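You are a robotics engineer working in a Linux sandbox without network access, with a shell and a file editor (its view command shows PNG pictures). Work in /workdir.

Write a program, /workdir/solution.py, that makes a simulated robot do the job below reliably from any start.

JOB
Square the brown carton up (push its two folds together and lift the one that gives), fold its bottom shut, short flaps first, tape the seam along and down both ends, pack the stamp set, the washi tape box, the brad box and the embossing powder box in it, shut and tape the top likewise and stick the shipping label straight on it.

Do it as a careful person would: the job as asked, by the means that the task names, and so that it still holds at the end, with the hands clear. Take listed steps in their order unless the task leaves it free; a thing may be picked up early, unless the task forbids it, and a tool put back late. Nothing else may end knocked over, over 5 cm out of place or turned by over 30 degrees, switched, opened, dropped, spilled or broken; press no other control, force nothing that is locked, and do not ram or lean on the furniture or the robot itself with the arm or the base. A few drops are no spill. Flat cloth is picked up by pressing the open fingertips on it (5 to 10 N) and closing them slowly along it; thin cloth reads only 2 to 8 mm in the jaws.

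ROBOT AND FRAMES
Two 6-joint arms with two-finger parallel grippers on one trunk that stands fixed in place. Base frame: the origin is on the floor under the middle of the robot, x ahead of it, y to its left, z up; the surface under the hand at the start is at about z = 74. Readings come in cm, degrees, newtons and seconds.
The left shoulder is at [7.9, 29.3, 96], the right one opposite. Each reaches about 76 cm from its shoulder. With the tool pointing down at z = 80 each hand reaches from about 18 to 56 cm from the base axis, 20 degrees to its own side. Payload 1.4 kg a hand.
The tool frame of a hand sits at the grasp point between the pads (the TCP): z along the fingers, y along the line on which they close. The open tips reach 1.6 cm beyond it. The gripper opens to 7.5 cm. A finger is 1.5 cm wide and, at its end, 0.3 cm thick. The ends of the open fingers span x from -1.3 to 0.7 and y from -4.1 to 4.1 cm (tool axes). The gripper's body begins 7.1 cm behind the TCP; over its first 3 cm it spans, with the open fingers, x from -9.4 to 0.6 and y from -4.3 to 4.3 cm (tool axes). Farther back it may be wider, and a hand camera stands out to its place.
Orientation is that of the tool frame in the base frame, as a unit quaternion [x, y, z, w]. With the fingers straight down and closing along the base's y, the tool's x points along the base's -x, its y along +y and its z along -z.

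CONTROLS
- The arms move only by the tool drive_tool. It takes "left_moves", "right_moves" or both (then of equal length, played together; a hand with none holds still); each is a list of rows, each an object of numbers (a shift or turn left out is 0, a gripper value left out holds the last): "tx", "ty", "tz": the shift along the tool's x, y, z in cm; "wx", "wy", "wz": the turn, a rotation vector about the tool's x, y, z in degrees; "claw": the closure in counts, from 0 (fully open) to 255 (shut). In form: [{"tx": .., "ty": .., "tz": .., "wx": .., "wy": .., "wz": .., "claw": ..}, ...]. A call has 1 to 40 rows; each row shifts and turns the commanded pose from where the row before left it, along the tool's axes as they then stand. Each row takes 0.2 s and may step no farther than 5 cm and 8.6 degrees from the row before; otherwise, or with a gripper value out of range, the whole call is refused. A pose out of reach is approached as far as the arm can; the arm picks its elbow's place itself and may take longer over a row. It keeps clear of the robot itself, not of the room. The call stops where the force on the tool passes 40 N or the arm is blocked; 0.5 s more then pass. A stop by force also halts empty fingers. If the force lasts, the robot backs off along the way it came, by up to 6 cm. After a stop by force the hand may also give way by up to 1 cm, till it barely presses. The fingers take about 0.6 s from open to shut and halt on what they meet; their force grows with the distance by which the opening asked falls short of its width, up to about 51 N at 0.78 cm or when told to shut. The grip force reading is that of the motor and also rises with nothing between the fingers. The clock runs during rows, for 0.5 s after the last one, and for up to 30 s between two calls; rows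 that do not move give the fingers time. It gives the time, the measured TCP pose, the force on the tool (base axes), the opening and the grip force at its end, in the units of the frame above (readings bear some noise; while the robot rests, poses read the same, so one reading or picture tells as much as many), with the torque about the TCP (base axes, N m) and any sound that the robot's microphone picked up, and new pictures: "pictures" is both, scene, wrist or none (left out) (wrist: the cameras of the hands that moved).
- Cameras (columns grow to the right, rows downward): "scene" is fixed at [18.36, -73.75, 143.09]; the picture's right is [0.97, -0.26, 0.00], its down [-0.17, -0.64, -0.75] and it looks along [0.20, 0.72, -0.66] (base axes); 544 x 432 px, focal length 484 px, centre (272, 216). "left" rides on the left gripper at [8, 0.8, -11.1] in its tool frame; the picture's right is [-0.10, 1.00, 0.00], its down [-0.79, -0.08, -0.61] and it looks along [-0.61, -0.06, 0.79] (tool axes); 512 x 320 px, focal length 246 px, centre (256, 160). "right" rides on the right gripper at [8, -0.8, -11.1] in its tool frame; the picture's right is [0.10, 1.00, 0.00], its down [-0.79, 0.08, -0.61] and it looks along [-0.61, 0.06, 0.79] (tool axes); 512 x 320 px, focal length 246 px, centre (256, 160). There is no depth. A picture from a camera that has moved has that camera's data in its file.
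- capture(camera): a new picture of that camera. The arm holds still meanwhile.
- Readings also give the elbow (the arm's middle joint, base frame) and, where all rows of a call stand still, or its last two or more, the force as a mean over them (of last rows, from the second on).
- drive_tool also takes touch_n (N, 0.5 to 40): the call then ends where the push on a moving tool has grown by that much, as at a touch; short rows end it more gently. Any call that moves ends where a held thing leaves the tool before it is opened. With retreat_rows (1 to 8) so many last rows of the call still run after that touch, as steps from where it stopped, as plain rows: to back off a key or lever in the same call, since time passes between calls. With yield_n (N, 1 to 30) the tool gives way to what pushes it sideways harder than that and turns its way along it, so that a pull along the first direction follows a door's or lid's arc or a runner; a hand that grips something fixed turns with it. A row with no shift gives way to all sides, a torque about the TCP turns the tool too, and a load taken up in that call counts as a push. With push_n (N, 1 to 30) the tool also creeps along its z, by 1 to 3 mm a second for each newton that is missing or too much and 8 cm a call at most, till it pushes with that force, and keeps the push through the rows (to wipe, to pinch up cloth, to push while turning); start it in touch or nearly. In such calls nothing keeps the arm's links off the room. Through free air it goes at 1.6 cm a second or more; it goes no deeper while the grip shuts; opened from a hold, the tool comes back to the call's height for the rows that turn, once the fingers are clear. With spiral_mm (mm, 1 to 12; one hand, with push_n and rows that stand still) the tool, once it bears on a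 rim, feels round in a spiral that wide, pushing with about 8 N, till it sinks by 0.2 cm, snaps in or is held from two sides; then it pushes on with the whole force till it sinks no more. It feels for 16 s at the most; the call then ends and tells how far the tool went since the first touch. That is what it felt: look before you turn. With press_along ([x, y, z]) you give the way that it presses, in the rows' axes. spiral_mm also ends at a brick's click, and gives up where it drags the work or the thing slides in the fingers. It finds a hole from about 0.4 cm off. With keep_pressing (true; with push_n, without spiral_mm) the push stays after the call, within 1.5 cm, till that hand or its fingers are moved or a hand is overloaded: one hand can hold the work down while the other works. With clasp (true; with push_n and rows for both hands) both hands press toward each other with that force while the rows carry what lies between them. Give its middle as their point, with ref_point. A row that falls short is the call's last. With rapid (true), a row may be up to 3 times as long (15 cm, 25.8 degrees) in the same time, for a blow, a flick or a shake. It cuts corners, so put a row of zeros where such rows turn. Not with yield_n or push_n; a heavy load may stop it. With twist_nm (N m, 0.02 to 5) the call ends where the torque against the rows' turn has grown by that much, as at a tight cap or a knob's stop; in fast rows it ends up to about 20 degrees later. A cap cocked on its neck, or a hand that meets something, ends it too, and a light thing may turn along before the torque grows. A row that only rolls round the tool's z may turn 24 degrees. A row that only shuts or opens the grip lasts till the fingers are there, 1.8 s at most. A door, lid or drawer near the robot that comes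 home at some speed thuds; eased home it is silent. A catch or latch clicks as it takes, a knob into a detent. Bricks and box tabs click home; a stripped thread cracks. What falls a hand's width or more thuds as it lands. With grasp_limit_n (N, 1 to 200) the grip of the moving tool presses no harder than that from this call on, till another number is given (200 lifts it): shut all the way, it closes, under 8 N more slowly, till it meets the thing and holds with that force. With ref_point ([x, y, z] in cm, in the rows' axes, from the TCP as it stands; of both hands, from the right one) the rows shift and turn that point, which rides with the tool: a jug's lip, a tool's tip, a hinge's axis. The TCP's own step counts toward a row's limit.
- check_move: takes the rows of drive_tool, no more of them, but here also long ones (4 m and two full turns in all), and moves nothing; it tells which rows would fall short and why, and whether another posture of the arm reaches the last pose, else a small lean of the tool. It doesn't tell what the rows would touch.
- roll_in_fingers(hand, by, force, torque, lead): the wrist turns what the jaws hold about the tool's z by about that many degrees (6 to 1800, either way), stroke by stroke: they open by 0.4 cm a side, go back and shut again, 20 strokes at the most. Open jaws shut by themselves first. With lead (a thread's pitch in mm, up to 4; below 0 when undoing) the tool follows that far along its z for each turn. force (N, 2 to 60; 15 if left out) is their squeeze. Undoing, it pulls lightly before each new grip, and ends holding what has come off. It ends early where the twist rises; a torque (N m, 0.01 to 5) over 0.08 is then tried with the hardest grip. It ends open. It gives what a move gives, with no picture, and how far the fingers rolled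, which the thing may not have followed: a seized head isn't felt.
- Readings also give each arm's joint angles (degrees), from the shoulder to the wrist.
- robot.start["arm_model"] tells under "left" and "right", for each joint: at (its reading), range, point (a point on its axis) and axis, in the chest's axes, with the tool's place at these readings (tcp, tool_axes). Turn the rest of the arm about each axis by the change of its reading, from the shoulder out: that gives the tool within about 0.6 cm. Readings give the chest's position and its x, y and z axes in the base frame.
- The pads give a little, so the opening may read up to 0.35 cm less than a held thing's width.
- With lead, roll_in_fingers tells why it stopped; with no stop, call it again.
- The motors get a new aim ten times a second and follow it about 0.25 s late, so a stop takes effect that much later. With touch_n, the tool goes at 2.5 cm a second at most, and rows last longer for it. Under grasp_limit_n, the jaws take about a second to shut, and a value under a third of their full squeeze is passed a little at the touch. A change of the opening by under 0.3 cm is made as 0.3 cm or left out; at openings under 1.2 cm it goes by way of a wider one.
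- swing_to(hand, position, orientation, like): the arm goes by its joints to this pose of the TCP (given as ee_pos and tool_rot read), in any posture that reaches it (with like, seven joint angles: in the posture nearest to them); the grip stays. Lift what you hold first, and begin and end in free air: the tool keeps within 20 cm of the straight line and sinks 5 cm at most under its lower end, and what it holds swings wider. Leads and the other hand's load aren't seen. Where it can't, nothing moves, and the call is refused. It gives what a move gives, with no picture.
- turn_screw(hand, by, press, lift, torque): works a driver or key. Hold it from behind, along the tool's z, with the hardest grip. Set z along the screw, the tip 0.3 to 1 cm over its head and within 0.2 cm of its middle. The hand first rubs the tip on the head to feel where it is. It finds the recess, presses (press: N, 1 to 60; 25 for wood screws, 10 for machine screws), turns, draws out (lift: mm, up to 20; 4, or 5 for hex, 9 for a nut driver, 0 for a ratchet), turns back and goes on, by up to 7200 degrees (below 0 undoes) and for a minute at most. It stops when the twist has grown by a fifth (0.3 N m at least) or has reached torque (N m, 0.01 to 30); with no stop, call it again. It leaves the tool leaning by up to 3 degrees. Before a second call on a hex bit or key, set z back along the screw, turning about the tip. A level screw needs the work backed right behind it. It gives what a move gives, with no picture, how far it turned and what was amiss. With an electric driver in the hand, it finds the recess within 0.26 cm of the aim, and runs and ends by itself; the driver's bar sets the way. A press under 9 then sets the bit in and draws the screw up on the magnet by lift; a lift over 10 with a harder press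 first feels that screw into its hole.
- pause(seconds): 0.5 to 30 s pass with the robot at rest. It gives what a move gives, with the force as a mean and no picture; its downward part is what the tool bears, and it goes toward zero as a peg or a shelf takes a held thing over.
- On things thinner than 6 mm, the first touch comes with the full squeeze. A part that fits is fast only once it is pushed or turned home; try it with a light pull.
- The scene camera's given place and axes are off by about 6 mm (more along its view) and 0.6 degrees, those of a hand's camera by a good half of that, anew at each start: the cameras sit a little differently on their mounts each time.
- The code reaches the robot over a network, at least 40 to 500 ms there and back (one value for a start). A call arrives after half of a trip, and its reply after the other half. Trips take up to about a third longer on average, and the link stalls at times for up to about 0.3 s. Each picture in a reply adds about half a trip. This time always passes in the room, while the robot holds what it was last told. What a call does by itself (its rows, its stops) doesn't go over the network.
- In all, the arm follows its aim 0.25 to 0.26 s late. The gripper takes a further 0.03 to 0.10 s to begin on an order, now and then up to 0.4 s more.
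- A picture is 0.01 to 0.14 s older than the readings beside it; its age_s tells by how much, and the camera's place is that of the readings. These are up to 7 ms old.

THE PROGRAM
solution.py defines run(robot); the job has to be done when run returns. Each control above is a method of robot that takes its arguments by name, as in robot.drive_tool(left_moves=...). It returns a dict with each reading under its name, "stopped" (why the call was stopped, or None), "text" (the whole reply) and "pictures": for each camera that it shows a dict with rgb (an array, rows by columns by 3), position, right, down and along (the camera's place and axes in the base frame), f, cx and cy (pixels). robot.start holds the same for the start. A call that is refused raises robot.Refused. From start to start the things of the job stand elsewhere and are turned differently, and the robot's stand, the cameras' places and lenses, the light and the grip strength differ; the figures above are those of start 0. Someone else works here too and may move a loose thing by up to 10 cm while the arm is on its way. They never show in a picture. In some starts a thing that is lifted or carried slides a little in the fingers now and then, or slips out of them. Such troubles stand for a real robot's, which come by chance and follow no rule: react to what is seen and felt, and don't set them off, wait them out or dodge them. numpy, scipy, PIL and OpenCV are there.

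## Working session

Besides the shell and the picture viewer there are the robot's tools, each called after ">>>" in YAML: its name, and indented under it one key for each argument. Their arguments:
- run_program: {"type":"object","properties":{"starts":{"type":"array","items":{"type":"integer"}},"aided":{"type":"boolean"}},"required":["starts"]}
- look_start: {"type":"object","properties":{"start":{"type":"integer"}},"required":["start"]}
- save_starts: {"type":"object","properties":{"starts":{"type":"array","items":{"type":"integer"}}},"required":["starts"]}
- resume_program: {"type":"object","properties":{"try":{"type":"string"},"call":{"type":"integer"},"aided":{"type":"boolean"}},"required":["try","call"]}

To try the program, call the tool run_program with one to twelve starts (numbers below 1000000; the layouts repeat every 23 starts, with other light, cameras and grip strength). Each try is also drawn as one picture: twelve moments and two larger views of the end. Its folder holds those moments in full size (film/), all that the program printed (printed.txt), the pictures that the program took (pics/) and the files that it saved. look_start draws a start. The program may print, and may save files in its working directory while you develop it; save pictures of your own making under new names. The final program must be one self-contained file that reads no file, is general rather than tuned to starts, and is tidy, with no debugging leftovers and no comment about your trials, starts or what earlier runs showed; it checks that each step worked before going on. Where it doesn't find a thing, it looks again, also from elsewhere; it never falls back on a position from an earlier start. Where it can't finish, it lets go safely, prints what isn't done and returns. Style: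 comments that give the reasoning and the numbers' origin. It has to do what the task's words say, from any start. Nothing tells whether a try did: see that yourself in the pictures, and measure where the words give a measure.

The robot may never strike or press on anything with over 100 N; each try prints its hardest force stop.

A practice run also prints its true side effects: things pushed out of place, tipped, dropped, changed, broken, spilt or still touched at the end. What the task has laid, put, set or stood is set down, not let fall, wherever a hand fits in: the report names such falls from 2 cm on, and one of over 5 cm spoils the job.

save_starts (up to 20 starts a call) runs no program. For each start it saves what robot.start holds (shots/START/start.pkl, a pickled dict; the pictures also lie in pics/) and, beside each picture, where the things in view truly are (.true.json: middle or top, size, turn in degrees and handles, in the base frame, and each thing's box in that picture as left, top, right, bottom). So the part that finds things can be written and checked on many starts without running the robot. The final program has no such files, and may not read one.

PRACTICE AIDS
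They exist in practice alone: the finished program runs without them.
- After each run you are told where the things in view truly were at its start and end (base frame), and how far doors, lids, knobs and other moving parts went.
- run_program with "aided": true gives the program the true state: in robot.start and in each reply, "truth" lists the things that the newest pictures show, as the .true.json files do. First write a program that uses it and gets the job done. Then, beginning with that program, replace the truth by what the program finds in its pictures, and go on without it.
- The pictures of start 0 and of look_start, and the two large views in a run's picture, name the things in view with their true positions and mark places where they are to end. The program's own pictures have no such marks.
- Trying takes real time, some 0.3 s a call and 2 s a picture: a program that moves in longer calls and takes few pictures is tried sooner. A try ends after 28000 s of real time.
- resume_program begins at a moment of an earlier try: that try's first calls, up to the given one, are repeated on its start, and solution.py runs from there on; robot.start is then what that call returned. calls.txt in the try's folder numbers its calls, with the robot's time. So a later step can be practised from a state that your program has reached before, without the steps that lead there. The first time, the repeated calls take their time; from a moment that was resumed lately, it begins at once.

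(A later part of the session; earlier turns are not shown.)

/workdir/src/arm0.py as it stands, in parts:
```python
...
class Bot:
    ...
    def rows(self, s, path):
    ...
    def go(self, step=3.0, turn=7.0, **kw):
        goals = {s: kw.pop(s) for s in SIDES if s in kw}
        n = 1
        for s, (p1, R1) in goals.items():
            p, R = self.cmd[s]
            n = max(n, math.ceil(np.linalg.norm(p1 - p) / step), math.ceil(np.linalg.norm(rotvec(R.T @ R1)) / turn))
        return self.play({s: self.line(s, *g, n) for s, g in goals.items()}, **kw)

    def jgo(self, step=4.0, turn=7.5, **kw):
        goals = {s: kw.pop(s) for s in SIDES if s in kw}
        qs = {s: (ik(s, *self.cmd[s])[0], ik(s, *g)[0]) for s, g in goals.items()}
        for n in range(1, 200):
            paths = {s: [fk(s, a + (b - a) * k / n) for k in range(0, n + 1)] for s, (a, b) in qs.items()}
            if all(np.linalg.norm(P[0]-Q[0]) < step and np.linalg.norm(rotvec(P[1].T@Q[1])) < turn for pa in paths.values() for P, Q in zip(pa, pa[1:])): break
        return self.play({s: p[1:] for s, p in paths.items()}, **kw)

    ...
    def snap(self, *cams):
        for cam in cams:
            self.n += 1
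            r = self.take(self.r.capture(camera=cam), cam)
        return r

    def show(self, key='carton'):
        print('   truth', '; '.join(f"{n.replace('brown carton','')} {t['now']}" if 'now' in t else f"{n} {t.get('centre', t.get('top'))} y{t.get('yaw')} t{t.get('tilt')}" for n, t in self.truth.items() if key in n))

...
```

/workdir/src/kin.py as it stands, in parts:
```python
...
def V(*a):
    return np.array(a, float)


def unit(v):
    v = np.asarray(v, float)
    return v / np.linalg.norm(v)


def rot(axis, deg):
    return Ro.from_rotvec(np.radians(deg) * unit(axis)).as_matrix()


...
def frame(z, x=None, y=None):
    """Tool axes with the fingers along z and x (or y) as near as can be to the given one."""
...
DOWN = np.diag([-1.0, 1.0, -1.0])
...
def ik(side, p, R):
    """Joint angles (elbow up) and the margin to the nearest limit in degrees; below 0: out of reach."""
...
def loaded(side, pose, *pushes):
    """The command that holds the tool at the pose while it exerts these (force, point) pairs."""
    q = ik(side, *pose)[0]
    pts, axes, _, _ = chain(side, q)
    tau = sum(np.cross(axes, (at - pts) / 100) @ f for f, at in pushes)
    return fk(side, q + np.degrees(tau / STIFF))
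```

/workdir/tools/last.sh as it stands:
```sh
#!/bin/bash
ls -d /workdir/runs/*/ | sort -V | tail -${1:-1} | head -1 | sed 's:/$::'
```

View /workdir/v/a.png

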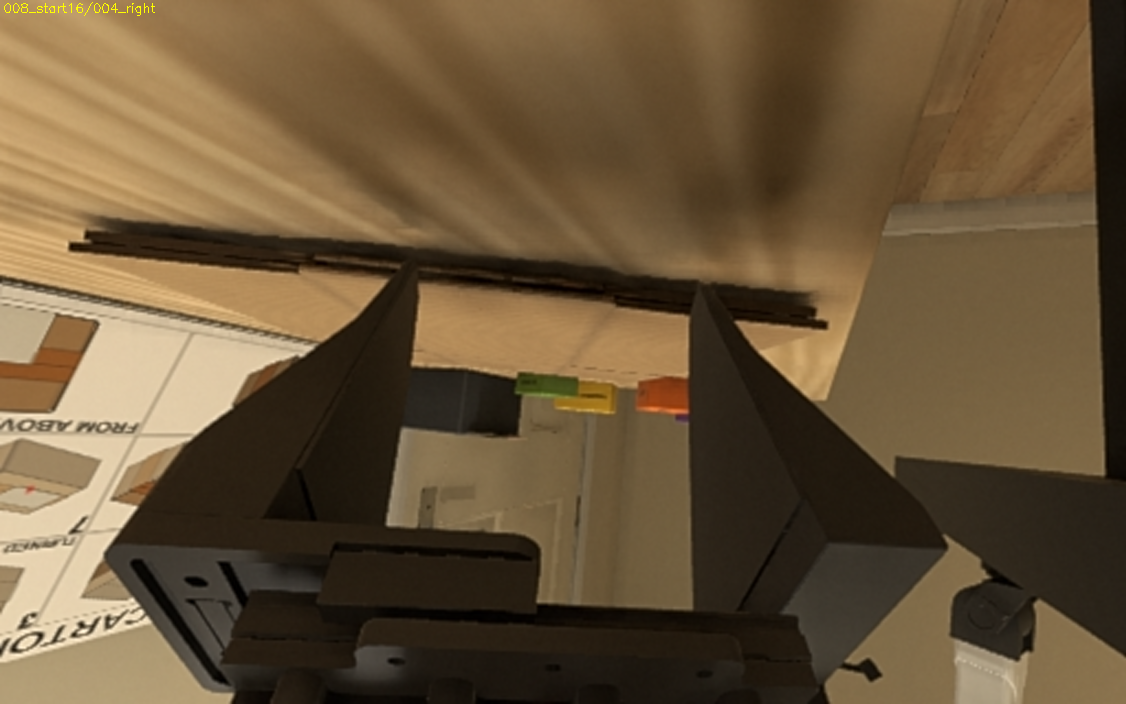

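>>> run_program:
  starts: [16]
  aided: true

```text
start 16: the program ran to its end; ended at 55 s after 34 calls; force stops 0; side effects: order box is still touched; order box right is still touched; order box back is still touched; picture: runs/009_start16/film.png
truly, at the start (base frame, cm): brown carton middle [48.6, -15.3, 74.2], turned -118.0 degrees; stamp set middle [40.2, 1.9, 75.5], turned -114.0 degrees; brown carton inside top [44.8, -13.3, 81.3], turned -118.0 degrees; washi tape box middle [37.3, 11.6, 75.9], turned 2.0 degrees; brad box middle [53.1, 1.6, 75.2], turned -144.0 degrees; embossing powder box middle [52.2, 10.7, 75.7], turned -10.0 degrees; shipping label middle [64.6, 6.6, 81.5], turned -85.0 degrees; brown carton back bottom flap middle [34.6, -23.8, 75.1], turned to 0.0 degrees (shut 90.0, open 0.0); brown carton right bottom flap middle [33.6, -26.6, 74.4], turned to -0.0 degrees (shut 90.0, open 0.0); brown carton front bottom flap middle [41.1, -11.4, 74.2], turned to 0.0 degrees (shut 90.0, open 0.0); brown carton left bottom flap middle [42.9, -8.9, 74.8], turned to 0.0 degrees (shut 90.0, open 0.0); brown carton back wall middle [42.1, -27.7, 75.1], turned to 178.0 degrees (shut 90.0, open 0.0); brown carton right wall middle [40.6, -30.4, 74.4], turned to 2.0 degrees (shut 90.0, open 0.0); brown carton left wall middle [50.0, -12.6, 74.8], turned to 2.0 degrees (shut 90.0, open 0.0); brown carton back top flap middle [49.5, -31.6, 75.1], turned to 0.0 degrees (shut 90.0, open 0.0); brown carton right top flap middle [47.7, -34.1, 74.4], turned to -0.0 degrees (shut 90.0, open 0.0)
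truly, at the end (base frame, cm): brown carton middle [49.2, -14.7, 74.2], turned -120.0 degrees; brown carton inside top [45.5, -12.6, 81.4], turned -120.0 degrees; brad box middle [53.1, 1.6, 75.2], turned -144.0 degrees; embossing powder box middle [52.2, 10.7, 75.7], turned -10.0 degrees; shipping label middle [64.6, 6.6, 81.5], turned -85.0 degrees; brown carton left wall middle [50.8, -11.8, 76.4], turned to 14.9 degrees (shut 90.0, open 0.0); brown carton right wall middle [40.9, -29.3, 76.0], turned to 14.9 degrees (shut 90.0, open 0.0); brown carton left bottom flap middle [43.8, -7.9, 76.4], turned to 0.0 degrees (shut 90.0, open 0.0); brown carton back wall middle [42.5, -26.5, 78.1], turned to 165.1 degrees (shut 90.0, open 0.0); brown carton right bottom flap middle [33.9, -25.4, 76.0], turned to -0.0 degrees (shut 90.0, open 0.0); brown carton left top flap middle [57.7, -15.8, 76.4], turned to 0.0 degrees (shut 90.0, open 0.0); brown carton front bottom flap middle [41.9, -10.6, 74.2], turned to 0.1 degrees (shut 90.0, open 0.0); brown carton back bottom flap middle [35.2, -22.3, 78.1], turned to 0.0 degrees (shut 90.0, open 0.0); brown carton back top flap middle [49.8, -30.6, 78.1], turned to 0.0 degrees (shut 90.0, open 0.0); brown carton front top flap middle [56.5, -18.8, 74.2], turned to 0.0 degrees (shut 90.0, open 0.0); label feeder middle [67.2, 6.8, 77.7], turned -85.0 degrees
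truly, parts that move: brown carton back bottom flap turns from 90 (shut) to 0 (open) degrees: 0 at the start, 0 to 0 on the way, 0 at the end; brown carton right bottom flap turns from 90 (shut) to 0 (open) degrees: -0 at the start, -0 to -0 on the way, -0 at the end; brown carton front bottom flap turns from 90 (shut) to 0 (open) degrees: 0 at the start, 0 to 0.1 on the way, 0.1 at the end; brown carton left bottom flap turns from 90 (shut) to 0 (open) degrees: 0 at the start, 0 to 0 on the way, 0 at the end; brown carton back wall turns from 90 (shut) to 0 (open) degrees: 178 at the start, 165.1 to 178 on the way, 165.1 at the end; brown carton right wall turns from 90 (shut) to 0 (open) degrees: 2 at the start, 2 to 14.9 on the way, 14.9 at the end; brown carton left wall turns from 90 (shut) to 0 (open) degrees: 2 at the start, 2 to 14.9 on the way, 14.9 at the end; brown carton back top flap turns from 90 (shut) to 0 (open) degrees: 0 at the start, 0 to 0 on the way, 0 at the end
F [-5.5, -14.6, 0.0] w 0.0 q [-33  46 112  28  44  -8]
   truth  right wall 2.0
#20 l t 35.8 cmd [ 44.  -11.2  75.2] err [8.56 6.47 0.43] [  7.1 -11.1  11.1] F [3.8, 17.3, 6.0] w 0.0 q [27 71 53 26 57 16]
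#20 r t 35.8 cmd [ 38.1 -32.1  81.8] err [-0.96 -3.95 -3.3 ] [-12.1   2.5  -0.3] F [-7.4, -13.5, 0.6] w 0.0 q [-33  41 112  34  42  -7]
   truth  right wall 2.0
[49.1, -14.6, 75.1] 6
TILT 35 45 0.7
#29 l t 50.3 cmd [ 43.9 -11.5  75.1] err [8.76 6.71 0.56] [  7.3 -11.5  11.1] F [9.0, 16.8, 5.7] w 0.0 q [27 72 50 28 57 15]
#29 r t 50.3 cmd [ 37.5 -32.2  78.4] err [-0.93 -3.79 -2.63] [-10.8   2.3  -0.3] F [-7.8, -14.6, 0.2] w 0.0 q [-33  44 114  28  44  -7]
   truth  right wall 2.0
#32 l t 53.8 cmd [ 44.  -11.3  75.1] err [8.67 6.54 0.52] [  7.3 -11.5  10.9] F [2.7, 18.4, 6.6] w 0.0 q [27 73 50 29 57 15]
#32 r t 53.8 cmd [ 37.8 -32.1  81.8] err [-0.88 -3.66 -3.02] [-11.5   2.3  -0.3] F [-5.0, -12.3, -0.4] w 0.0 q [-33  40 114  32  42  -6]
   truth  right wall 14.9
[49.2, -14.7, 74.2] 0
```

```bash
cd /workdir; R=$(tools/last.sh); head -22 $R/printed.txt | cut -c1-150; ls $R/pics | grep png | tr '\n' ' '
```

```text
#1 l t 4.3 cmd [53.6 -3.9 83.2] err [0.04 0.37 0.37] [ 0.4 -0.6  0.2] F [3.8, -1.9, -0.6] w 0.0 q [30 63 46 43 74 11]
#1 r t 4.3 cmd [ 35.9 -38.6  83.5] err [0.21 0.13 0.21] [-0.6 -0.2 -0. ] F [2.4, -0.3, 0.4] w 0.0 q [-26  25 110  44  70   2]
TILT 20 20 0
#5 l t 13.2 cmd [ 43.2 -13.5  75.5] err [8.76 8.51 0.21] [ 11.2 -10.9  11.3] F [1.5, 20.5, 6.0] w 0.0 q [32 69 51 32 73 12]
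#5 r t 13.2 cmd [ 39.5 -30.9  77.9] err [-2.16 -4.99 -2.17] [-13.2   5.3  -0.8] F [-7.5, -14.3, 1.0] w 0.0 q [-23  37 115  26  67   5]
   truth  right wall 2.0
#8 l t 16.9 cmd [ 43.3 -13.4  75.5] err [8.7  8.33 0.25] [ 11.2 -11.   11.3] F [7.1, 17.7, 6.2] w 0.0 q [32 69 51 32 73 12]
#8 r t 16.9 cmd [ 39.6 -30.8  81.6] err [-2.22 -4.97 -3.01] [-14.1   5.8  -0.9] F [-4.6, -12.4, -1.1] w 0.0 q [-23  32 114  32  67   5]
   truth  right wall 2.0
[49.0, -14.6, 75.0] 5
TILT 35 45 0
#17 l t 31.9 cmd [ 43.9 -11.3  75.2] err [8.64 6.69 0.44] [  7.1 -11.   11.2] F [4.1, 18.3, 6.1] w 0.0 q [27 71 54 26 57 16]
#17 r t 31.9 cmd [ 37.9 -32.2  77.7] err [-0.55 -4.05 -2.41] [-11.4   1.4  -0.4] F [-5.5, -14.6, 0.0] w 0.0 q [-33  46 112  28  44  -8]
   truth  right wall 2.0
#20 l t 35.8 cmd [ 44.  -11.2  75.2] err [8.56 6.47 0.43] [  7.1 -11.1  11.1] F [3.8, 17.3, 6.0] w 0.0 q [27 71 53 26 57 16]
#20 r t 35.8 cmd [ 38.1 -32.1  81.8] err [-0.96 -3.95 -3.3 ] [-12.1   2.5  -0.3] F [-7.4, -13.5, 0.6] w 0.0 q [-33  41 112  34  42  -7]
   truth  right wall 2.0
[49.1, -14.6, 75.1] 6
TILT 35 45 0.7
#29 l t 50.3 cmd [ 43.9 -11.5  75.1] err [8.76 6.71 0.56] [  7.3 -11.5  11.1] F [9.0, 16.8, 5.7] w 0.0 q [27 72 50 28 57 15]
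#29 r t 50.3 cmd [ 37.5 -32.2  78.4] err [-0.93 -3.79 -2.63] [-10.8   2.3  -0.3] F [-7.8, -14.6, 0.2] w 0.0 q [-33  44 114  28  44  -7]
   truth  right wall 2.0
000_left.png 000_right.png 000_scene.png 008_left.png 009_right.png 011_left.png 012_right.png 016_left.png 022_left.png 023_right.png 026_left.png 027_right.png 031_left.png 037_left.png 038_right.png 041_left.png 042_right.png 
```

```bash
cd /workdir
cat > exp/e5.py <<'E'

def main(b):
    def loc():
        c=b.truth['brown carton']; C=V(*c['centre']); C[2]=74; a=np.radians(c['yaw']); d=V(np.cos(a),np.sin(a),0); return C,d,np.cross(Z,d)
    C,d,e=loc()
    def tip(p,R): return (p-1.6*R[:,2]+0.3*R[:,0],R)
    def tilt(t): return frame(-Z*np.cos(np.radians(t))+d*np.sin(np.radians(t)),x=-e)
    def P(s,p,R,f): return loaded(s,tip(p,R),(f,p))
    Lf=C-10*d; Rf=C+24*d
    RL,RR=tilt(30),tilt(-30)
    w=1.1
    b.jgo(left=tip(Lf-2*d+8*Z,RL), right=tip(Rf+2*d+8*Z,RR), claw=dict(left=255,right=255*(1-w/7.5)))
    b.go(left=tip(Lf-1.2*d+2*Z,RL), right=tip(Rf+2*d+2*Z,RR), step=1.5,quiet=True)
    b.go(left=P('left',Lf-1.2*d+.15*Z,RL,-4*Z), right=P('right',Rf+2*d+.42*Z,RR,-3*Z), step=0.7)
    off=(w/2+.3)*(np.cos(np.radians(30))*d-.5*Z)
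    F=14
    b.go(left=P('left',Lf-.3*d+.15*Z,RL,-4*Z+F*d), right=P('right',Rf+.85*Z+off,RR,-2*Z-F*d), step=1,turn=3)
    b.snap('left','right')
    for th,F in ((10,14),(20,12),(35,8),(50,6),(70,5),(90,5),(100,5)):
        t=np.radians(th)
        Q=C+10*d+14*np.cos(t)*d+(.35+14*np.sin(t))*Z; u=unit(Q-Lf)
        RL=tilt(max(30,th-50))
        b.go(left=P('left',Lf-.3*d+.15*Z,RL,-4*Z+F*u[0]*0+F*d*(u@d)), right=P('right',Q+off,RR,-F*u), step=.7,turn=3)
        b.snap('scene'); b.show('right wall'); print(b.truth['brown carton']['centre'],b.truth['brown carton']['tilt'])
    p,R=b.cmd['right']; pl,Rl=b.cmd['left']
    b.go(right=(p+12*d+3*Z,R),left=(pl-4*d+2*Z,Rl),step=1); b.snap('scene'); b.show('wall')
    b.r.pause(seconds=10); b.snap('scene','left','right'); b.show('wall')
E
cat src/kin.py src/arm0.py exp/e5.py > solution.py
```

```text
(no output)
```

>>> run_program:
  starts: [21]
  aided: true

```text
start 21: the program ran to its end; ended at 34 s after 26 calls; force stops 0; side effects: none; picture: runs/010_start21/film.png
truly, at the start (base frame, cm): brown carton middle [40.6, -6.4, 74.2], turned -80.0 degrees; stamp set middle [37.6, 12.7, 75.5], turned 8.0 degrees; brown carton inside top [36.5, -7.1, 81.3], turned -80.0 degrees; washi tape box middle [36.7, 21.0, 75.9], turned 9.0 degrees; brad box middle [50.7, 10.2, 75.2], turned 174.0 degrees; embossing powder box middle [53.7, 18.5, 75.7], turned -105.0 degrees; shipping label middle [69.9, 17.0, 81.5], turned -82.0 degrees; brown carton front bottom flap middle [32.4, -7.8, 74.2], turned to 0.0 degrees (shut 90.0, open 0.0); brown carton left bottom flap middle [32.2, -4.8, 74.8], turned to 0.0 degrees (shut 90.0, open 0.0); brown carton back bottom flap middle [34.8, -21.6, 75.1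], turned to 0.0 degrees (shut 90.0, open 0.0); brown carton right bottom flap middle [35.7, -24.5, 74.4], turned to -0.0 degrees (shut 90.0, open 0.0); brown carton left wall middle [40.1, -3.4, 74.8], turned to 2.0 degrees (shut 90.0, open 0.0); brown carton back wall middle [43.0, -20.2, 75.1], turned to 178.0 degrees (shut 90.0, open 0.0); brown carton right wall middle [43.5, -23.2, 74.4], turned to 2.0 degrees (shut 90.0, open 0.0); brown carton left top flap middle [48.0, -2.0, 74.8], turned to 0.0 degrees (shut 90.0, open 0.0); brown carton front top flap middle [48.9, -4.9, 74.2], turned to 0.0 degrees (shut 90.0, open 0.0)
truly, at the end (base frame, cm): brown carton middle [40.6, -5.7, 74.2], turned -81.0 degrees; stamp set middle [37.1, 14.0, 75.5], turned 7.0 degrees; brown carton inside top [36.4, -6.4, 81.3], turned -81.0 degrees; washi tape box middle [36.7, 21.0, 75.9], turned 9.0 degrees; brad box middle [50.7, 10.2, 75.2], turned 174.0 degrees; embossing powder box middle [53.7, 18.5, 75.7], turned -105.0 degrees; shipping label middle [69.9, 17.0, 81.5], turned -82.0 degrees; brown carton left wall middle [40.1, -2.8, 74.8], turned to 2.0 degrees (shut 90.0, open 0.0); brown carton left bottom flap middle [32.2, -4.0, 74.8], turned to 0.0 degrees (shut 90.0, open 0.0); brown carton left top flap middle [48.0, -1.5, 74.8], turned to 0.0 degrees (shut 90.0, open 0.0); brown carton front bottom flap middle [32.3, -7.1, 74.2], turned to 0.0 degrees (shut 90.0, open 0.0); brown carton front top flap middle [48.9, -4.4, 74.2], turned to 0.0 degrees (shut 90.0, open 0.0); brown carton right wall middle [43.3, -22.5, 74.4], turned to 2.0 degrees (shut 90.0, open 0.0); brown carton back wall middle [42.8, -19.5, 75.1], turned to 178.0 degrees (shut 90.0, open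 0.0); brown carton right top flap middle [51.2, -21.2, 74.4], turned to -0.0 degrees (shut 90.0, open 0.0); brown carton right bottom flap middle [35.4, -23.8, 74.4], turned to -0.0 degrees (shut 90.0, open 0.0)
truly, parts that move: brown carton front bottom flap turns from 90 (shut) to 0 (open) degrees: 0 at the start, 0 to 0 on the way, 0 at the end; brown carton left bottom flap turns from 90 (shut) to 0 (open) degrees: 0 at the start, 0 to 0 on the way, 0 at the end; brown carton back bottom flap turns from 90 (shut) to 0 (open) degrees: 0 at the start, 0 to 0 on the way, 0 at the end; brown carton right bottom flap turns from 90 (shut) to 0 (open) degrees: -0 at the start, -0 to -0 on the way, -0 at the end; brown carton left wall turns from 90 (shut) to 0 (open) degrees: 2 at the start, 2 to 2 on the way, 2 at the end; brown carton back wall turns from 90 (shut) to 0 (open) degrees: 178 at the start, 178 to 178 on the way, 178 at the end; brown carton right wall turns from 90 (shut) to 0 (open) degrees: 2 at the start, 2 to 2 on the way, 2 at the end; brown carton left top flap turns from 90 (shut) to 0 (open) degrees: 0 at the start, 0 to 0 on the way, 0 at the end
[40.6, -5.8, 74.2] 0
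#17 l t 17.6 cmd [38.2  4.2 74.9] err [ 0.35 -0.19  0.51] [ 0.1 -0.9  0.2] F [0.2, -0.5, 1.5] w 0.0 q [ 23  42 116  -3  58  40]
#17 r t 17.6 cmd [ 41.9 -16.5  89. ] err [ 0.   -0.13 -0.39] [ 0.4  0.7 -0. ] F [2.7, -0.5, -0.6] w 1.12 q [ 7 39 80 64 57 -4]
   truth  right wall 2.0
[40.6, -5.8, 74.2] 0
#19 l t 19.1 cmd [38.   4.7 74.5] err [ 0.48 -0.33  0.79] [-0.3 -1.4 -0.2] F [1.5, -1.3, 2.1] w 0.0 q [ 20  45 120 -16  49  40]
#19 r t 19.1 cmd [ 41.5 -14.3  88.7] err [-0.08 -0.09 -0.38] [ 0.3  0.7 -0. ] F [1.4, 0.2, -1.0] w 1.12 q [11 38 82 62 58  0]
   truth  right wall 2.0
[40.6, -5.7, 74.2] 0
#21 l t 22.5 cmd [37.3  8.6 76.5] err [ 0.17 -0.09 -0.59] [ 0.6 -0.1  0.3] F [1.6, -1.3, -1.4] w 0.0 q [ 14  41 124 -10  47  34]
#21 r t 22.5 cmd [ 43.5 -26.1  91.7] err [0.06 0.27 0.27] [ 0.4 -0.4 -0.2] F [-5.5, 1.8, -0.8] w 1.12 q [ -5  43  66  81  59 -18]
   truth  left wall 2.0;  back wall 178.0;  right wall 2.0
   truth  left wall 2.0;  back wall 178.0;  right wall 2.0
```

```bash
cd /workdir; R=$(tools/last.sh); head -42 $R/printed.txt | cut -c1-130; ls $R/pics | grep png | tr '\n' ' '
```

```text
#1 l t 2.2 cmd [38.1  6.2 83.4] err [0.42 0.16 0.4 ] [ 0.5 -1.   0.2] F [0.0, 0.1, 1.2] w 0.0 q [ 23  29 108  25  66  37]
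#1 r t 2.2 cmd [ 45.  -32.8  83.4] err [0.14 0.08 0.21] [-0.4 -0.5 -0.3] F [-4.4, 1.6, 0.3] w 1.12 q [-13  53  66  73  63 -26]
#3 l t 5.4 cmd [37.5  6.3 74.2] err [ 0.33 -0.13  0.71] [-0.4 -0.5 -0. ] F [-0.9, 1.9, 3.8] w 0.0 q [ 24  42 111  12  67  38]
#3 r t 5.4 cmd [ 45.  -33.2  74.9] err [0.45 0.19 1.9 ] [ 0.7 -0.7 -0.6] F [-0.9, 0.7, 4.5] w 1.09 q [-13  60  69  63  63 -26]
#4 l t 7.8 cmd [40.1 -0.5 78.4] err [-0.34  0.46 -0.24] [1.  0.4 0.1] F [-1.5, 0.4, 1.1] w 0.0 q [ 28  42 108   1  60  41]
#4 r t 7.8 cmd [ 42.3 -25.5  77.3] err [ 0.33 -0.28 -0.07] [-0.7 -1.1  0.2] F [0.6, -1.3, -0.4] w 1.12 q [ -8  60  74  65  52 -22]
#7 l t 9.4 cmd [40.1 -0.5 78.4] err [-0.24  0.41 -0.16] [0.8 0.2 0.1] F [-1.0, 0.8, -0.8] w 0.0 q [ 28  42 108   1  60  41]
#7 r t 9.4 cmd [ 42.3 -25.3  79.6] err [-0.28 -0.23 -0.8 ] [-0.2  0.7  0. ] F [1.6, -0.4, -0.6] w 1.12 q [ -8  59  74  68  51 -22]
   truth  right wall 2.0
[40.6, -5.8, 74.2] 0
#9 l t 10.7 cmd [39.8  0.3 77.7] err [ 0.13 -0.19  0.44] [-0.6 -0.7 -0.2] F [-0.7, 0.1, 0.3] w 0.0 q [ 28  42 108   2  60  41]
#9 r t 10.7 cmd [ 42.7 -25.7  81.3] err [-0.35 -0.02 -0.86] [ 0.9  1.1 -0.2] F [0.4, 0.5, -0.3] w 1.12 q [ -8  56  74  69  52 -22]
   truth  right wall 2.0
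[40.6, -5.8, 74.2] 0
#11 l t 12.2 cmd [39.1  2.1 76.4] err [ 0.4  -0.44  0.7 ] [-1.  -0.9 -0.3] F [-1.3, -0.5, 1.2] w 0.0 q [ 27  42 108   5  63  40]
#11 r t 12.2 cmd [ 43.2 -25.9  83.8] err [ 0.04 -0.06 -0.63] [0.6 0.  0. ] F [0.6, -0.8, -0.7] w 1.12 q [ -6  51  74  70  55 -20]
   truth  right wall 2.0
[40.6, -5.8, 74.2] 0
#13 l t 13.7 cmd [38.8  3.  75.7] err [ 0.32 -0.4   0.55] [-0.9 -0.9 -0.1] F [-0.3, -0.7, -0.1] w 0.0 q [ 26  42 109   6  64  40]
#13 r t 13.7 cmd [ 43.1 -24.5  86.2] err [ 0.04 -0.06 -0.59] [ 0.7  0.4 -0.2] F [0.7, -0.9, -0.9] w 1.12 q [ -4  47  75  70  56 -1
   truth  right wall 2.0
[40.6, -5.8, 74.2] 0
#15 l t 15.6 cmd [38.5  3.5 75.4] err [ 0.36 -0.42  0.59] [-0.9 -0.9 -0.2] F [0.7, -0.3, 0.8] w 0.0 q [ 26  42 109   7  65  40]
#15 r t 15.6 cmd [ 42.6 -21.   88.4] err [-0.08 -0.07 -0.41] [ 0.7  0.6 -0.1] F [2.8, -0.5, 0.0] w 1.12 q [  1  42  78  68  57 -11
   truth  right wall 2.0
[40.6, -5.8, 74.2] 0
#17 l t 17.6 cmd [38.2  4.2 74.9] err [ 0.35 -0.19  0.51] [ 0.1 -0.9  0.2] F [0.2, -0.5, 1.5] w 0.0 q [ 23  42 116  -3  58  40]
#17 r t 17.6 cmd [ 41.9 -16.5  89. ] err [ 0.   -0.13 -0.39] [ 0.4  0.7 -0. ] F [2.7, -0.5, -0.6] w 1.12 q [ 7 39 80 64 57 -4]
   truth  right wall 2.0
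[40.6, -5.8, 74.2] 0
#19 l t 19.1 cmd [38.   4.7 74.5] err [ 0.48 -0.33  0.79] [-0.3 -1.4 -0.2] F [1.5, -1.3, 2.1] w 0.0 q [ 20  45 120 -16  49  40]
#19 r t 19.1 cmd [ 41.5 -14.3  88.7] err [-0.08 -0.09 -0.38] [ 0.3  0.7 -0. ] F [1.4, 0.2, -1.0] w 1.12 q [11 38 82 62 58  0]
   truth  right wall 2.0
[40.6, -5.7, 74.2] 0
#21 l t 22.5 cmd [37.3  8.6 76.5] err [ 0.17 -0.09 -0.59] [ 0.6 -0.1  0.3] F [1.6, -1.3, -1.4] w 0.0 q [ 14  41 124 -10  47  34]
#21 r t 22.5 cmd [ 43.5 -26.1  91.7] err [0.06 0.27 0.27] [ 0.4 -0.4 -0.2] F [-5.5, 1.8, -0.8] w 1.12 q [ -5  43  66  81  59 -18]
   truth  left wall 2.0;  back wall 178.0;  right wall 2.0
   truth  left wall 2.0;  back wall 178.0;  right wall 2.0
                                                                                                                                  
000_left.png 000_right.png 000_scene.png 006_left.png 007_right.png 009_scene.png 011_scene.png 013_scene.png 015_scene.png 017_scene.png 019_scene.png 021_scene.png 023_scene.png 026_scene.png 027_left.png 028_right.png 
```

```bash
cd /workdir; cat > tools/rect.py <<'E'
import sys,json; sys.path.insert(0,'/workdir/src')
from kin import *
def load(f):
    c=json.load(open(f.replace('.png','.json'))); c['bgr']=cv2.imread(f); return c
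def proj(c,P):
    D=np.asarray(P,float)-np.array(c['position']); z=D@np.array(c['along'])
    return np.stack([c['cx']+c['f']*(D@np.array(c['right']))/z,c['cy']+c['f']*(D@np.array(c['down']))/z],-1)
def rect(c,o,u,v,ur,vr,s,grid=1):
    U,W=np.meshgrid(np.arange(ur[0],ur[1],1/s),np.arange(vr[1],vr[0],-1/s))
    p=proj(c,o+U[...,None]*u+W[...,None]*v).astype(np.float32)-0.5
    im=cv2.remap(c['bgr'],p[...,0],p[...,1],cv2.INTER_CUBIC)
    if grid:
        for a in range(int(np.ceil(ur[0])),int(ur[1])+1,grid):
            for b in range(int(np.ceil(vr[0])),int(vr[1])+1,grid):
                cv2.circle(im,(int((a-ur[0])*s),int((vr[1]-b)*s)),2 if a%5==0 and b%5==0 else 0,(0,0,255) if a==0 and b==0 else (255,255,0),-1)
    return im
E
python3 - <<'E'
import sys; sys.path.insert(0,'tools')
from rect import *
G=rot(Z,10); rows=[]
for f,o in (('shots/1/pics/000_scene.png',(42.4,-51.9)),('shots/12/pics/000_scene.png',(42.4,-51.9)),('runs/004_start2/pics/027_right.png',(37.4,-46.9))):
    c=load(f); rows.append(np.hstack([rect(c,V(*o,z),G[:,0],G[:,1],(-17,17),(-8,8),26) for z in (79.4,74.3)]))
cv2.imwrite('v/a.png',np.vstack(rows))
E
```

```text
(no output)
```

View /workdir/v/a.png

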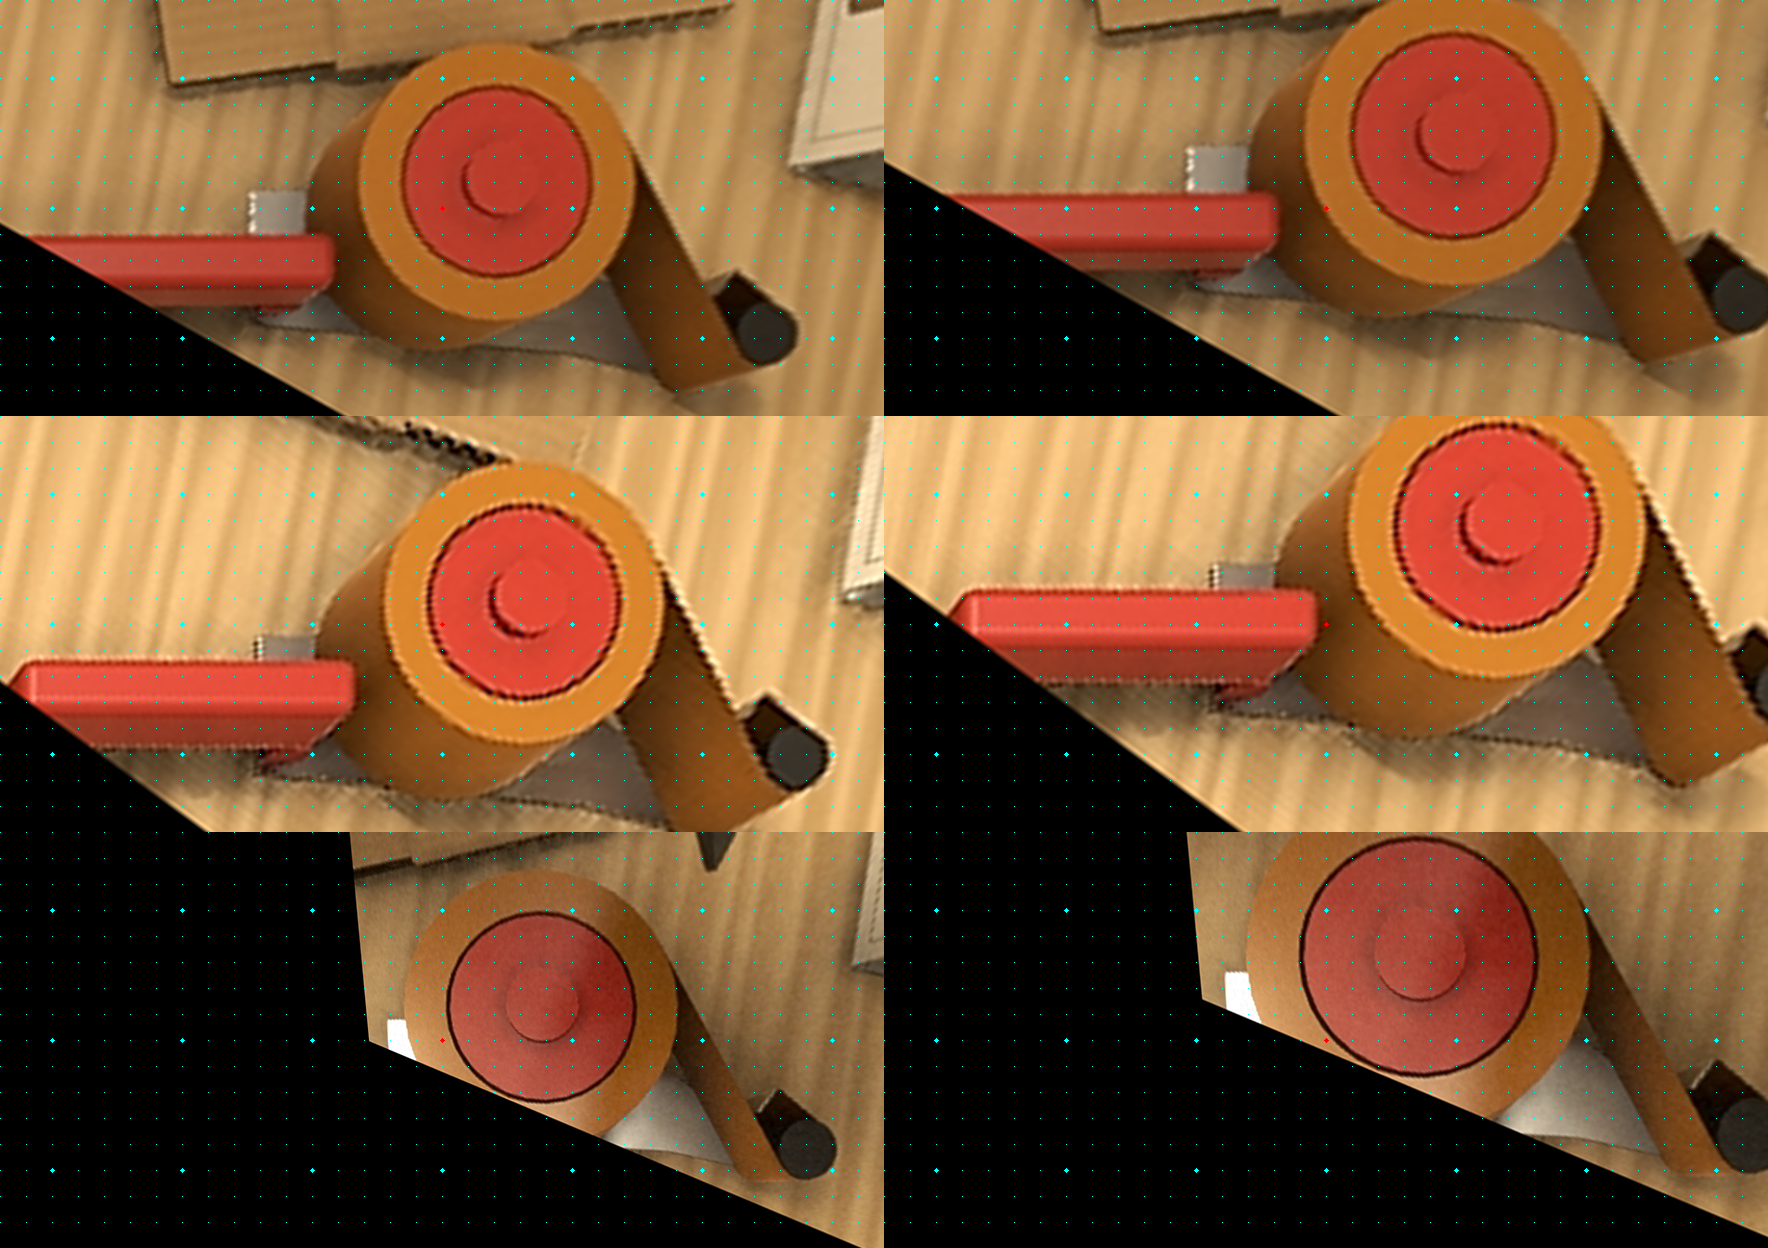

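```bash
cd /workdir
cat >> src/arm0.py <<'E'

CAM_AT = {"left": V(8, 0.8, -11.1), "right": V(8, -0.8, -11.1)}
CAM_AX = {"left": np.column_stack([unit([-0.10, 1.00, 0.00]), unit([-0.79, -0.08, -0.61]), unit([-0.61, -0.06, 0.79])]),
          "right": np.column_stack([unit([0.10, 1.00, 0.00]), unit([-0.79, 0.08, -0.61]), unit([-0.61, 0.06, 0.79])])}

def lookat(s, eye, target, up=18):
    ray = CAM_AX[s] @ V(0, -math.sin(math.radians(up)), math.cos(math.radians(up)))
    A = frame(ray, x=X); best = None
    B = frame(target - eye, x=unit([1, .01, .02]))
    for a in range(0, 360, 10):
        R = B @ rot(Z, a) @ A.T; p = eye - R @ CAM_AT[s]
        q, m = ik(s, p, R); sc = min(m, 15) - abs(q[5]) / 30
        if best is None or sc > best[0]: best = (sc, p, R)
    return best[1:]
E
cat > exp/e6.py <<'E'

def main(b):
    G=rot(Z,10); g0=V(42.4,-51.9,76.9)
    grip=V(-5.8,-1.7,-0.4); TG=np.diag([1.,-1,-1])
    hp=g0+G@grip; R=rot(Z,6)@G@TG
    b.jgo(right=(hp+V(0,0,9),R),left=(V(30,30,98),DOWN)); b.snap('right')
    b.go(right=(hp,R),step=1.5); b.grip('right',255); b.snap('right'); b.show('gun')
    ROLLER=V(14.1,-4.8,0); COM=V(2.5,0,0)
    def gp(at,Gm,f=V(0,0,0)):
        o=at-Gm@ROLLER
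        return loaded('right',(o+Gm@grip,Gm@TG),(f,at),(4.5*Z,o+Gm@COM))
    def ori(psi,m=Y):
        a=np.radians(psi); gx=-Z*np.cos(a)+m*np.sin(a); gz=np.cross(Z,m); return np.column_stack([gx,np.cross(gz,gx),gz])
    G1=rot(Z,16)
    b.go(right=gp(hp+G1@(ROLLER-grip)+15*Z,G1),step=2)
    b.snap('scene'); b.show('gun')
    c=V(*b.truth['brown carton back wall']['centre']); print(c)
    A=V(c[0],c[1]-2,75.25+1.2)
    b.jgo(right=gp(A+8*Z,ori(20)))
    b.jgo(left=lookat('left',V(c[0]-10,c[1]+33,86),A+8*Y))
    b.snap('left','scene'); print(b.truth['red tape gun'])
    b.go(right=gp(A+1*Z,ori(20)),step=1)
    b.go(right=gp(A,ori(20),-5*Z),step=.5); b.snap('left'); 
    for k in (3,8,16):
        b.go(right=gp(A+k*Y,ori(20),-5*Z+2*Y),step=1); b.snap('left','scene')
    print(b.truth.keys())
    for psi in (45,60,75):
        b.go(right=gp(A+k*Y,ori(psi),-5*Z+1*Y),step=1,turn=3); b.snap('left','scene')
    b.go(right=gp(A+k*Y+8*Z,ori(psi)),step=1,turn=3); b.snap('left','scene')
    print(b.truth.keys())
E
cat src/kin.py src/arm0.py exp/e6.py > solution.py
```

```text
(no output)
```

>>> run_program:
  starts: [12]
  aided: true

```text
start 12: the program ran to its end; ended at 5 s after 4 calls; force stops 0; side effects: none; picture: runs/011_start12/film.png
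truly, at the start (base frame, cm): stamp set middle [26.4, 1.6, 75.5], turned 79.0 degrees; brown carton inside top [37.5, -16.2, 81.3], turned -100.0 degrees; washi tape box middle [36.7, 8.0, 75.9], turned -7.0 degrees; brad box middle [33.9, -0.9, 75.2], turned 102.0 degrees; embossing powder box middle [45.9, 2.7, 75.7], turned -2.0 degrees; shipping label middle [56.2, 6.6, 81.5], turned -93.0 degrees; brown carton left bottom flap middle [34.4, -12.5, 74.8], turned to 0.0 degrees (shut 90.0, open 0.0); brown carton front bottom flap middle [33.4, -15.4, 74.2], turned to 0.0 degrees (shut 90.0, open 0.0); brown carton back bottom flap middle [30.9, -29.2, 75.1], turned to 0.0 degrees (shut 90.0, open 0.0); brown carton left wall middle [42.2, -14.0, 74.8], turned to 2.0 degrees (shut 90.0, open 0.0); brown carton right bottom flap middle [30.7, -32.2, 74.4], turned to -0.0 degrees (shut 90.0, open 0.0); brown carton back wall middle [39.1, -30.7, 75.1], turned to 178.0 degrees (shut 90.0, open 0.0); brown carton right wall middle [38.6, -33.7, 74.4], turned to 2.0 degrees (shut 90.0, open 0.0); brown carton left top flap middle [50.1, -15.4, 74.8], turned to 0.0 degrees (shut 90.0, open 0.0); brown carton front top flap middle [49.9, -18.5, 74.2], turned to 0.0 degrees (shut 90.0, open 0.0); brown carton back top flap middle [47.4, -32.2, 75.1], turned to 0.0 degrees (shut 90.0, open 0.0)
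truly, at the end (base frame, cm): brown carton middle [41.7, -16.9, 74.2], turned -100.0 degrees; stamp set middle [26.4, 1.6, 75.5], turned 79.0 degrees; brown carton inside top [37.5, -16.2, 81.3], turned -100.0 degrees; washi tape box middle [36.7, 8.0, 75.9], turned -7.0 degrees; brad box middle [33.9, -0.9, 75.2], turned 102.0 degrees; embossing powder box middle [45.9, 2.7, 75.7], turned -2.0 degrees; shipping label middle [56.2, 6.6, 81.5], turned -93.0 degrees; red tape gun middle [42.4, -51.9, 76.9], turned 10.0 degrees; brown carton right wall middle [38.6, -33.7, 74.4], turned to 2.0 degrees (shut 90.0, open 0.0); brown carton right bottom flap middle [30.7, -32.2, 74.4], turned to -0.0 degrees (shut 90.0, open 0.0); brown carton back wall middle [39.1, -30.7, 75.1], turned to 178.0 degrees (shut 90.0, open 0.0); brown carton back top flap middle [47.4, -32.2, 75.1], turned to 0.0 degrees (shut 90.0, open 0.0); brown carton back bottom flap middle [30.9, -29.2, 75.1], turned to 0.0 degrees (shut 90.0, open 0.0); folded purple t-shirt middle [33.5, -81.9, 77.0], turned -89.0 degrees; folded purple t-shirt middle [34.1, -81.4, 75.0], turned -91.0 degrees; brown carton front top flap middle [49.9, -18.5, 74.2], turned to 0.0 degrees (shut 90.0, open 0.0)
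truly, parts that move: brown carton left bottom flap turns from 90 (shut) to 0 (open) degrees: 0 at the start, 0 to 0 on the way, 0 at the end; brown carton front bottom flap turns from 90 (shut) to 0 (open) degrees: 0 at the start, 0 to 0 on the way, 0 at the end; brown carton back bottom flap turns from 90 (shut) to 0 (open) degrees: 0 at the start, 0 to 0 on the way, 0 at the end; brown carton left wall turns from 90 (shut) to 0 (open) degrees: 2 at the start, 2 to 2 on the way, 2 at the end; brown carton right bottom flap turns from 90 (shut) to 0 (open) degrees: -0 at the start, -0 to -0 on the way, -0 at the end; brown carton back wall turns from 90 (shut) to 0 (open) degrees: 178 at the start, 178 to 178 on the way, 178 at the end; brown carton right wall turns from 90 (shut) to 0 (open) degrees: 2 at the start, 2 to 2 on the way, 2 at the end; brown carton left top flap turns from 90 (shut) to 0 (open) degrees: 0 at the start, 0 to 0 on the way, 0 at the end
!! margin right -2.0462178157836917 [-43.95  27.04 100.05  52.92  90.   120.05]
   >> ['right hand out of reach, approached as far as the arm can: row 22 (row 22: joint 6 at its end (1 is at the shoulder); short by 0.6 cm and 3.0 degrees)']
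ABORT
```

```bash
cd /workdir; R=$(tools/last.sh); head -42 $R/printed.txt | cut -c1-150 | grep -v dict_keys; ls $R/pics | grep png | tr '\n' ' '
```

```text
!! margin right -2.0462178157836917 [-43.95  27.04 100.05  52.92  90.   120.05]
   >> ['right hand out of reach, approached as far as the arm can: row 22 (row 22: joint 6 at its end (1 is at the shoulder); short by 0.6 cm and 3.0 
ABORT
                                                                                                                                                      
000_left.png 000_right.png 000_scene.png 003_scene.png 004_left.png 005_right.png 
```

```bash
cd /workdir; sed -i 's/rot(Z,6)@G@TG/rot(Z,10)@G@TG/; s/G1=rot(Z,16)/G1=rot(Z,20)/' exp/e6.py; cat src/kin.py src/arm0.py exp/e6.py > solution.py
```

```text
(no output)
```

>>> run_program:
  starts: [12]
  aided: true

```text
start 12: the program ran to its end; ended at 30 s after 24 calls; force stops 0; side effects: tape gun is still touched; picture: runs/012_start12/film.png
truly, at the start (base frame, cm): stamp set middle [26.4, 1.6, 75.5], turned 79.0 degrees; brown carton inside top [37.5, -16.2, 81.3], turned -100.0 degrees; washi tape box middle [36.7, 8.0, 75.9], turned -7.0 degrees; brad box middle [33.9, -0.9, 75.2], turned 102.0 degrees; embossing powder box middle [45.9, 2.7, 75.7], turned -2.0 degrees; shipping label middle [56.2, 6.6, 81.5], turned -93.0 degrees; brown carton left bottom flap middle [34.4, -12.5, 74.8], turned to 0.0 degrees (shut 90.0, open 0.0); brown carton front bottom flap middle [33.4, -15.4, 74.2], turned to 0.0 degrees (shut 90.0, open 0.0); brown carton back bottom flap middle [30.9, -29.2, 75.1], turned to 0.0 degrees (shut 90.0, open 0.0); brown carton left wall middle [42.2, -14.0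, 74.8], turned to 2.0 degrees (shut 90.0, open 0.0); brown carton right bottom flap middle [30.7, -32.2, 74.4], turned to -0.0 degrees (shut 90.0, open 0.0); brown carton back wall middle [39.1, -30.7, 75.1], turned to 178.0 degrees (shut 90.0, open 0.0); brown carton right wall middle [38.6, -33.7, 74.4], turned to 2.0 degrees (shut 90.0, open 0.0); brown carton left top flap middle [50.1, -15.4, 74.8], turned to 0.0 degrees (shut 90.0, open 0.0); brown carton front top flap middle [49.9, -18.5, 74.2], turned to 0.0 degrees (shut 90.0, open 0.0); brown carton back top flap middle [47.4, -32.2, 75.1], turned to 0.0 degrees (shut 90.0, open 0.0)
truly, at the end (base frame, cm): brown carton middle [41.7, -16.9, 74.2], turned -100.0 degrees; stamp set middle [26.4, 1.6, 75.5], turned 79.0 degrees; brown carton inside top [37.5, -16.2, 81.3], turned -100.0 degrees; embossing powder box middle [45.9, 2.7, 75.7], turned -2.0 degrees; shipping label middle [56.2, 6.6, 81.5], turned -93.0 degrees; red tape gun middle [39.9, -31.3, 87.8], turned 95.0 degrees; brown carton left bottom flap middle [34.4, -12.5, 74.8], turned to 0.0 degrees (shut 90.0, open 0.0); brown carton front bottom flap middle [33.4, -15.4, 74.2], turned to 0.0 degrees (shut 90.0, open 0.0); brown carton left wall middle [42.2, -14.0, 74.8], turned to 2.0 degrees (shut 90.0, open 0.0); brown carton back wall middle [39.1, -30.7, 75.1], turned to 178.0 degrees (shut 90.0, open 0.0); brown carton right wall middle [38.6, -33.7, 74.4], turned to 2.0 degrees (shut 90.0, open 0.0); brown carton left top flap middle [50.1, -15.4, 74.8], turned to 0.0 degrees (shut 90.0, open 0.0); brown carton back top flap middle [47.4, -32.2, 75.0], turned to 0.0 degrees (shut 90.0, open 0.0); brown carton right top flap middle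 [46.4, -35.1, 74.4], turned to 0.0 degrees (shut 90.0, open 0.0); brown carton back bottom flap middle [30.9, -29.2, 75.1], turned to 0.0 degrees (shut 90.0, open 0.0); brown carton front top flap middle [49.9, -18.4, 74.2], turned to 0.0 degrees (shut 90.0, open 0.0)
truly, parts that move: brown carton left bottom flap turns from 90 (shut) to 0 (open) degrees: 0 at the start, 0 to 0 on the way, 0 at the end; brown carton front bottom flap turns from 90 (shut) to 0 (open) degrees: 0 at the start, 0 to 0 on the way, 0 at the end; brown carton back bottom flap turns from 90 (shut) to 0 (open) degrees: 0 at the start, 0 to 0 on the way, 0 at the end; brown carton left wall turns from 90 (shut) to 0 (open) degrees: 2 at the start, 2 to 2 on the way, 2 at the end; brown carton right bottom flap turns from 90 (shut) to 0 (open) degrees: -0 at the start, -0 to -0 on the way, 0 at the end; brown carton back wall turns from 90 (shut) to 0 (open) degrees: 178 at the start, 178 to 178 on the way, 178 at the end; brown carton right wall turns from 90 (shut) to 0 (open) degrees: 2 at the start, 2 to 2 on the way, 2 at the end; brown carton left top flap turns from 90 (shut) to 0 (open) degrees: 0 at the start, 0 to 0 on the way, 0 at the end
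tre': [40.0, -42.3, 95.8], 'size': [30.7, 12.5, 5.8], 'yaw': 91.0, 'tilt': 90, 'foot_top_z': [79.3, 112.4], 'handles': [[40.0, -44.0, 105.2]]}
#12 r t 22.3 cmd [ 40.  -42.8  97.7] err [-0.42  0.13 -2.27] [ 3.8  4.8 -0.5] F [-0.3, -0.5, -2.3] w 2.19 q [-40   4 165 -79  51  20]
#13 r t 24.3 cmd [ 39.6 -42.7  94.5] err [-0.15  0.2  -0.64] [ 2.7  1.8 -0. ] F [-0.4, -1.0, 1.1] w 2.19 q [-40   9 165 -83  50  19]
#15 r t 26.0 cmd [ 39.4 -38.5  93.7] err [ 0.03 -0.15 -0.14] [ 1.6  0.3 -0.3] F [0.0, -1.0, 1.1] w 2.19 q [-33   7 169 -85  55  21]
!! margin right 0.3990529710221722 [-18.88   2.69 174.6  -86.32  68.79  19.99]
#18 r t 27.9 cmd [ 39.3 -33.6  93.7] err [ 0.16 -0.13  0.02] [ 2.  -0.2 -0.1] F [0.6, -0.9, -2.0] w 2.19 q [-19   4 174 -87  68  22]
!! margin right -1.6941641541466481 [  7.49   0.96 176.38 -86.49  95.16  19.99]
   >> ['right hand out of reach, approached as far as the arm can: row 3 (row 3: joint 3 at its end (1 is at the shoulder); short by 1.1 cm and 0.0 degrees)']
ABORT
```

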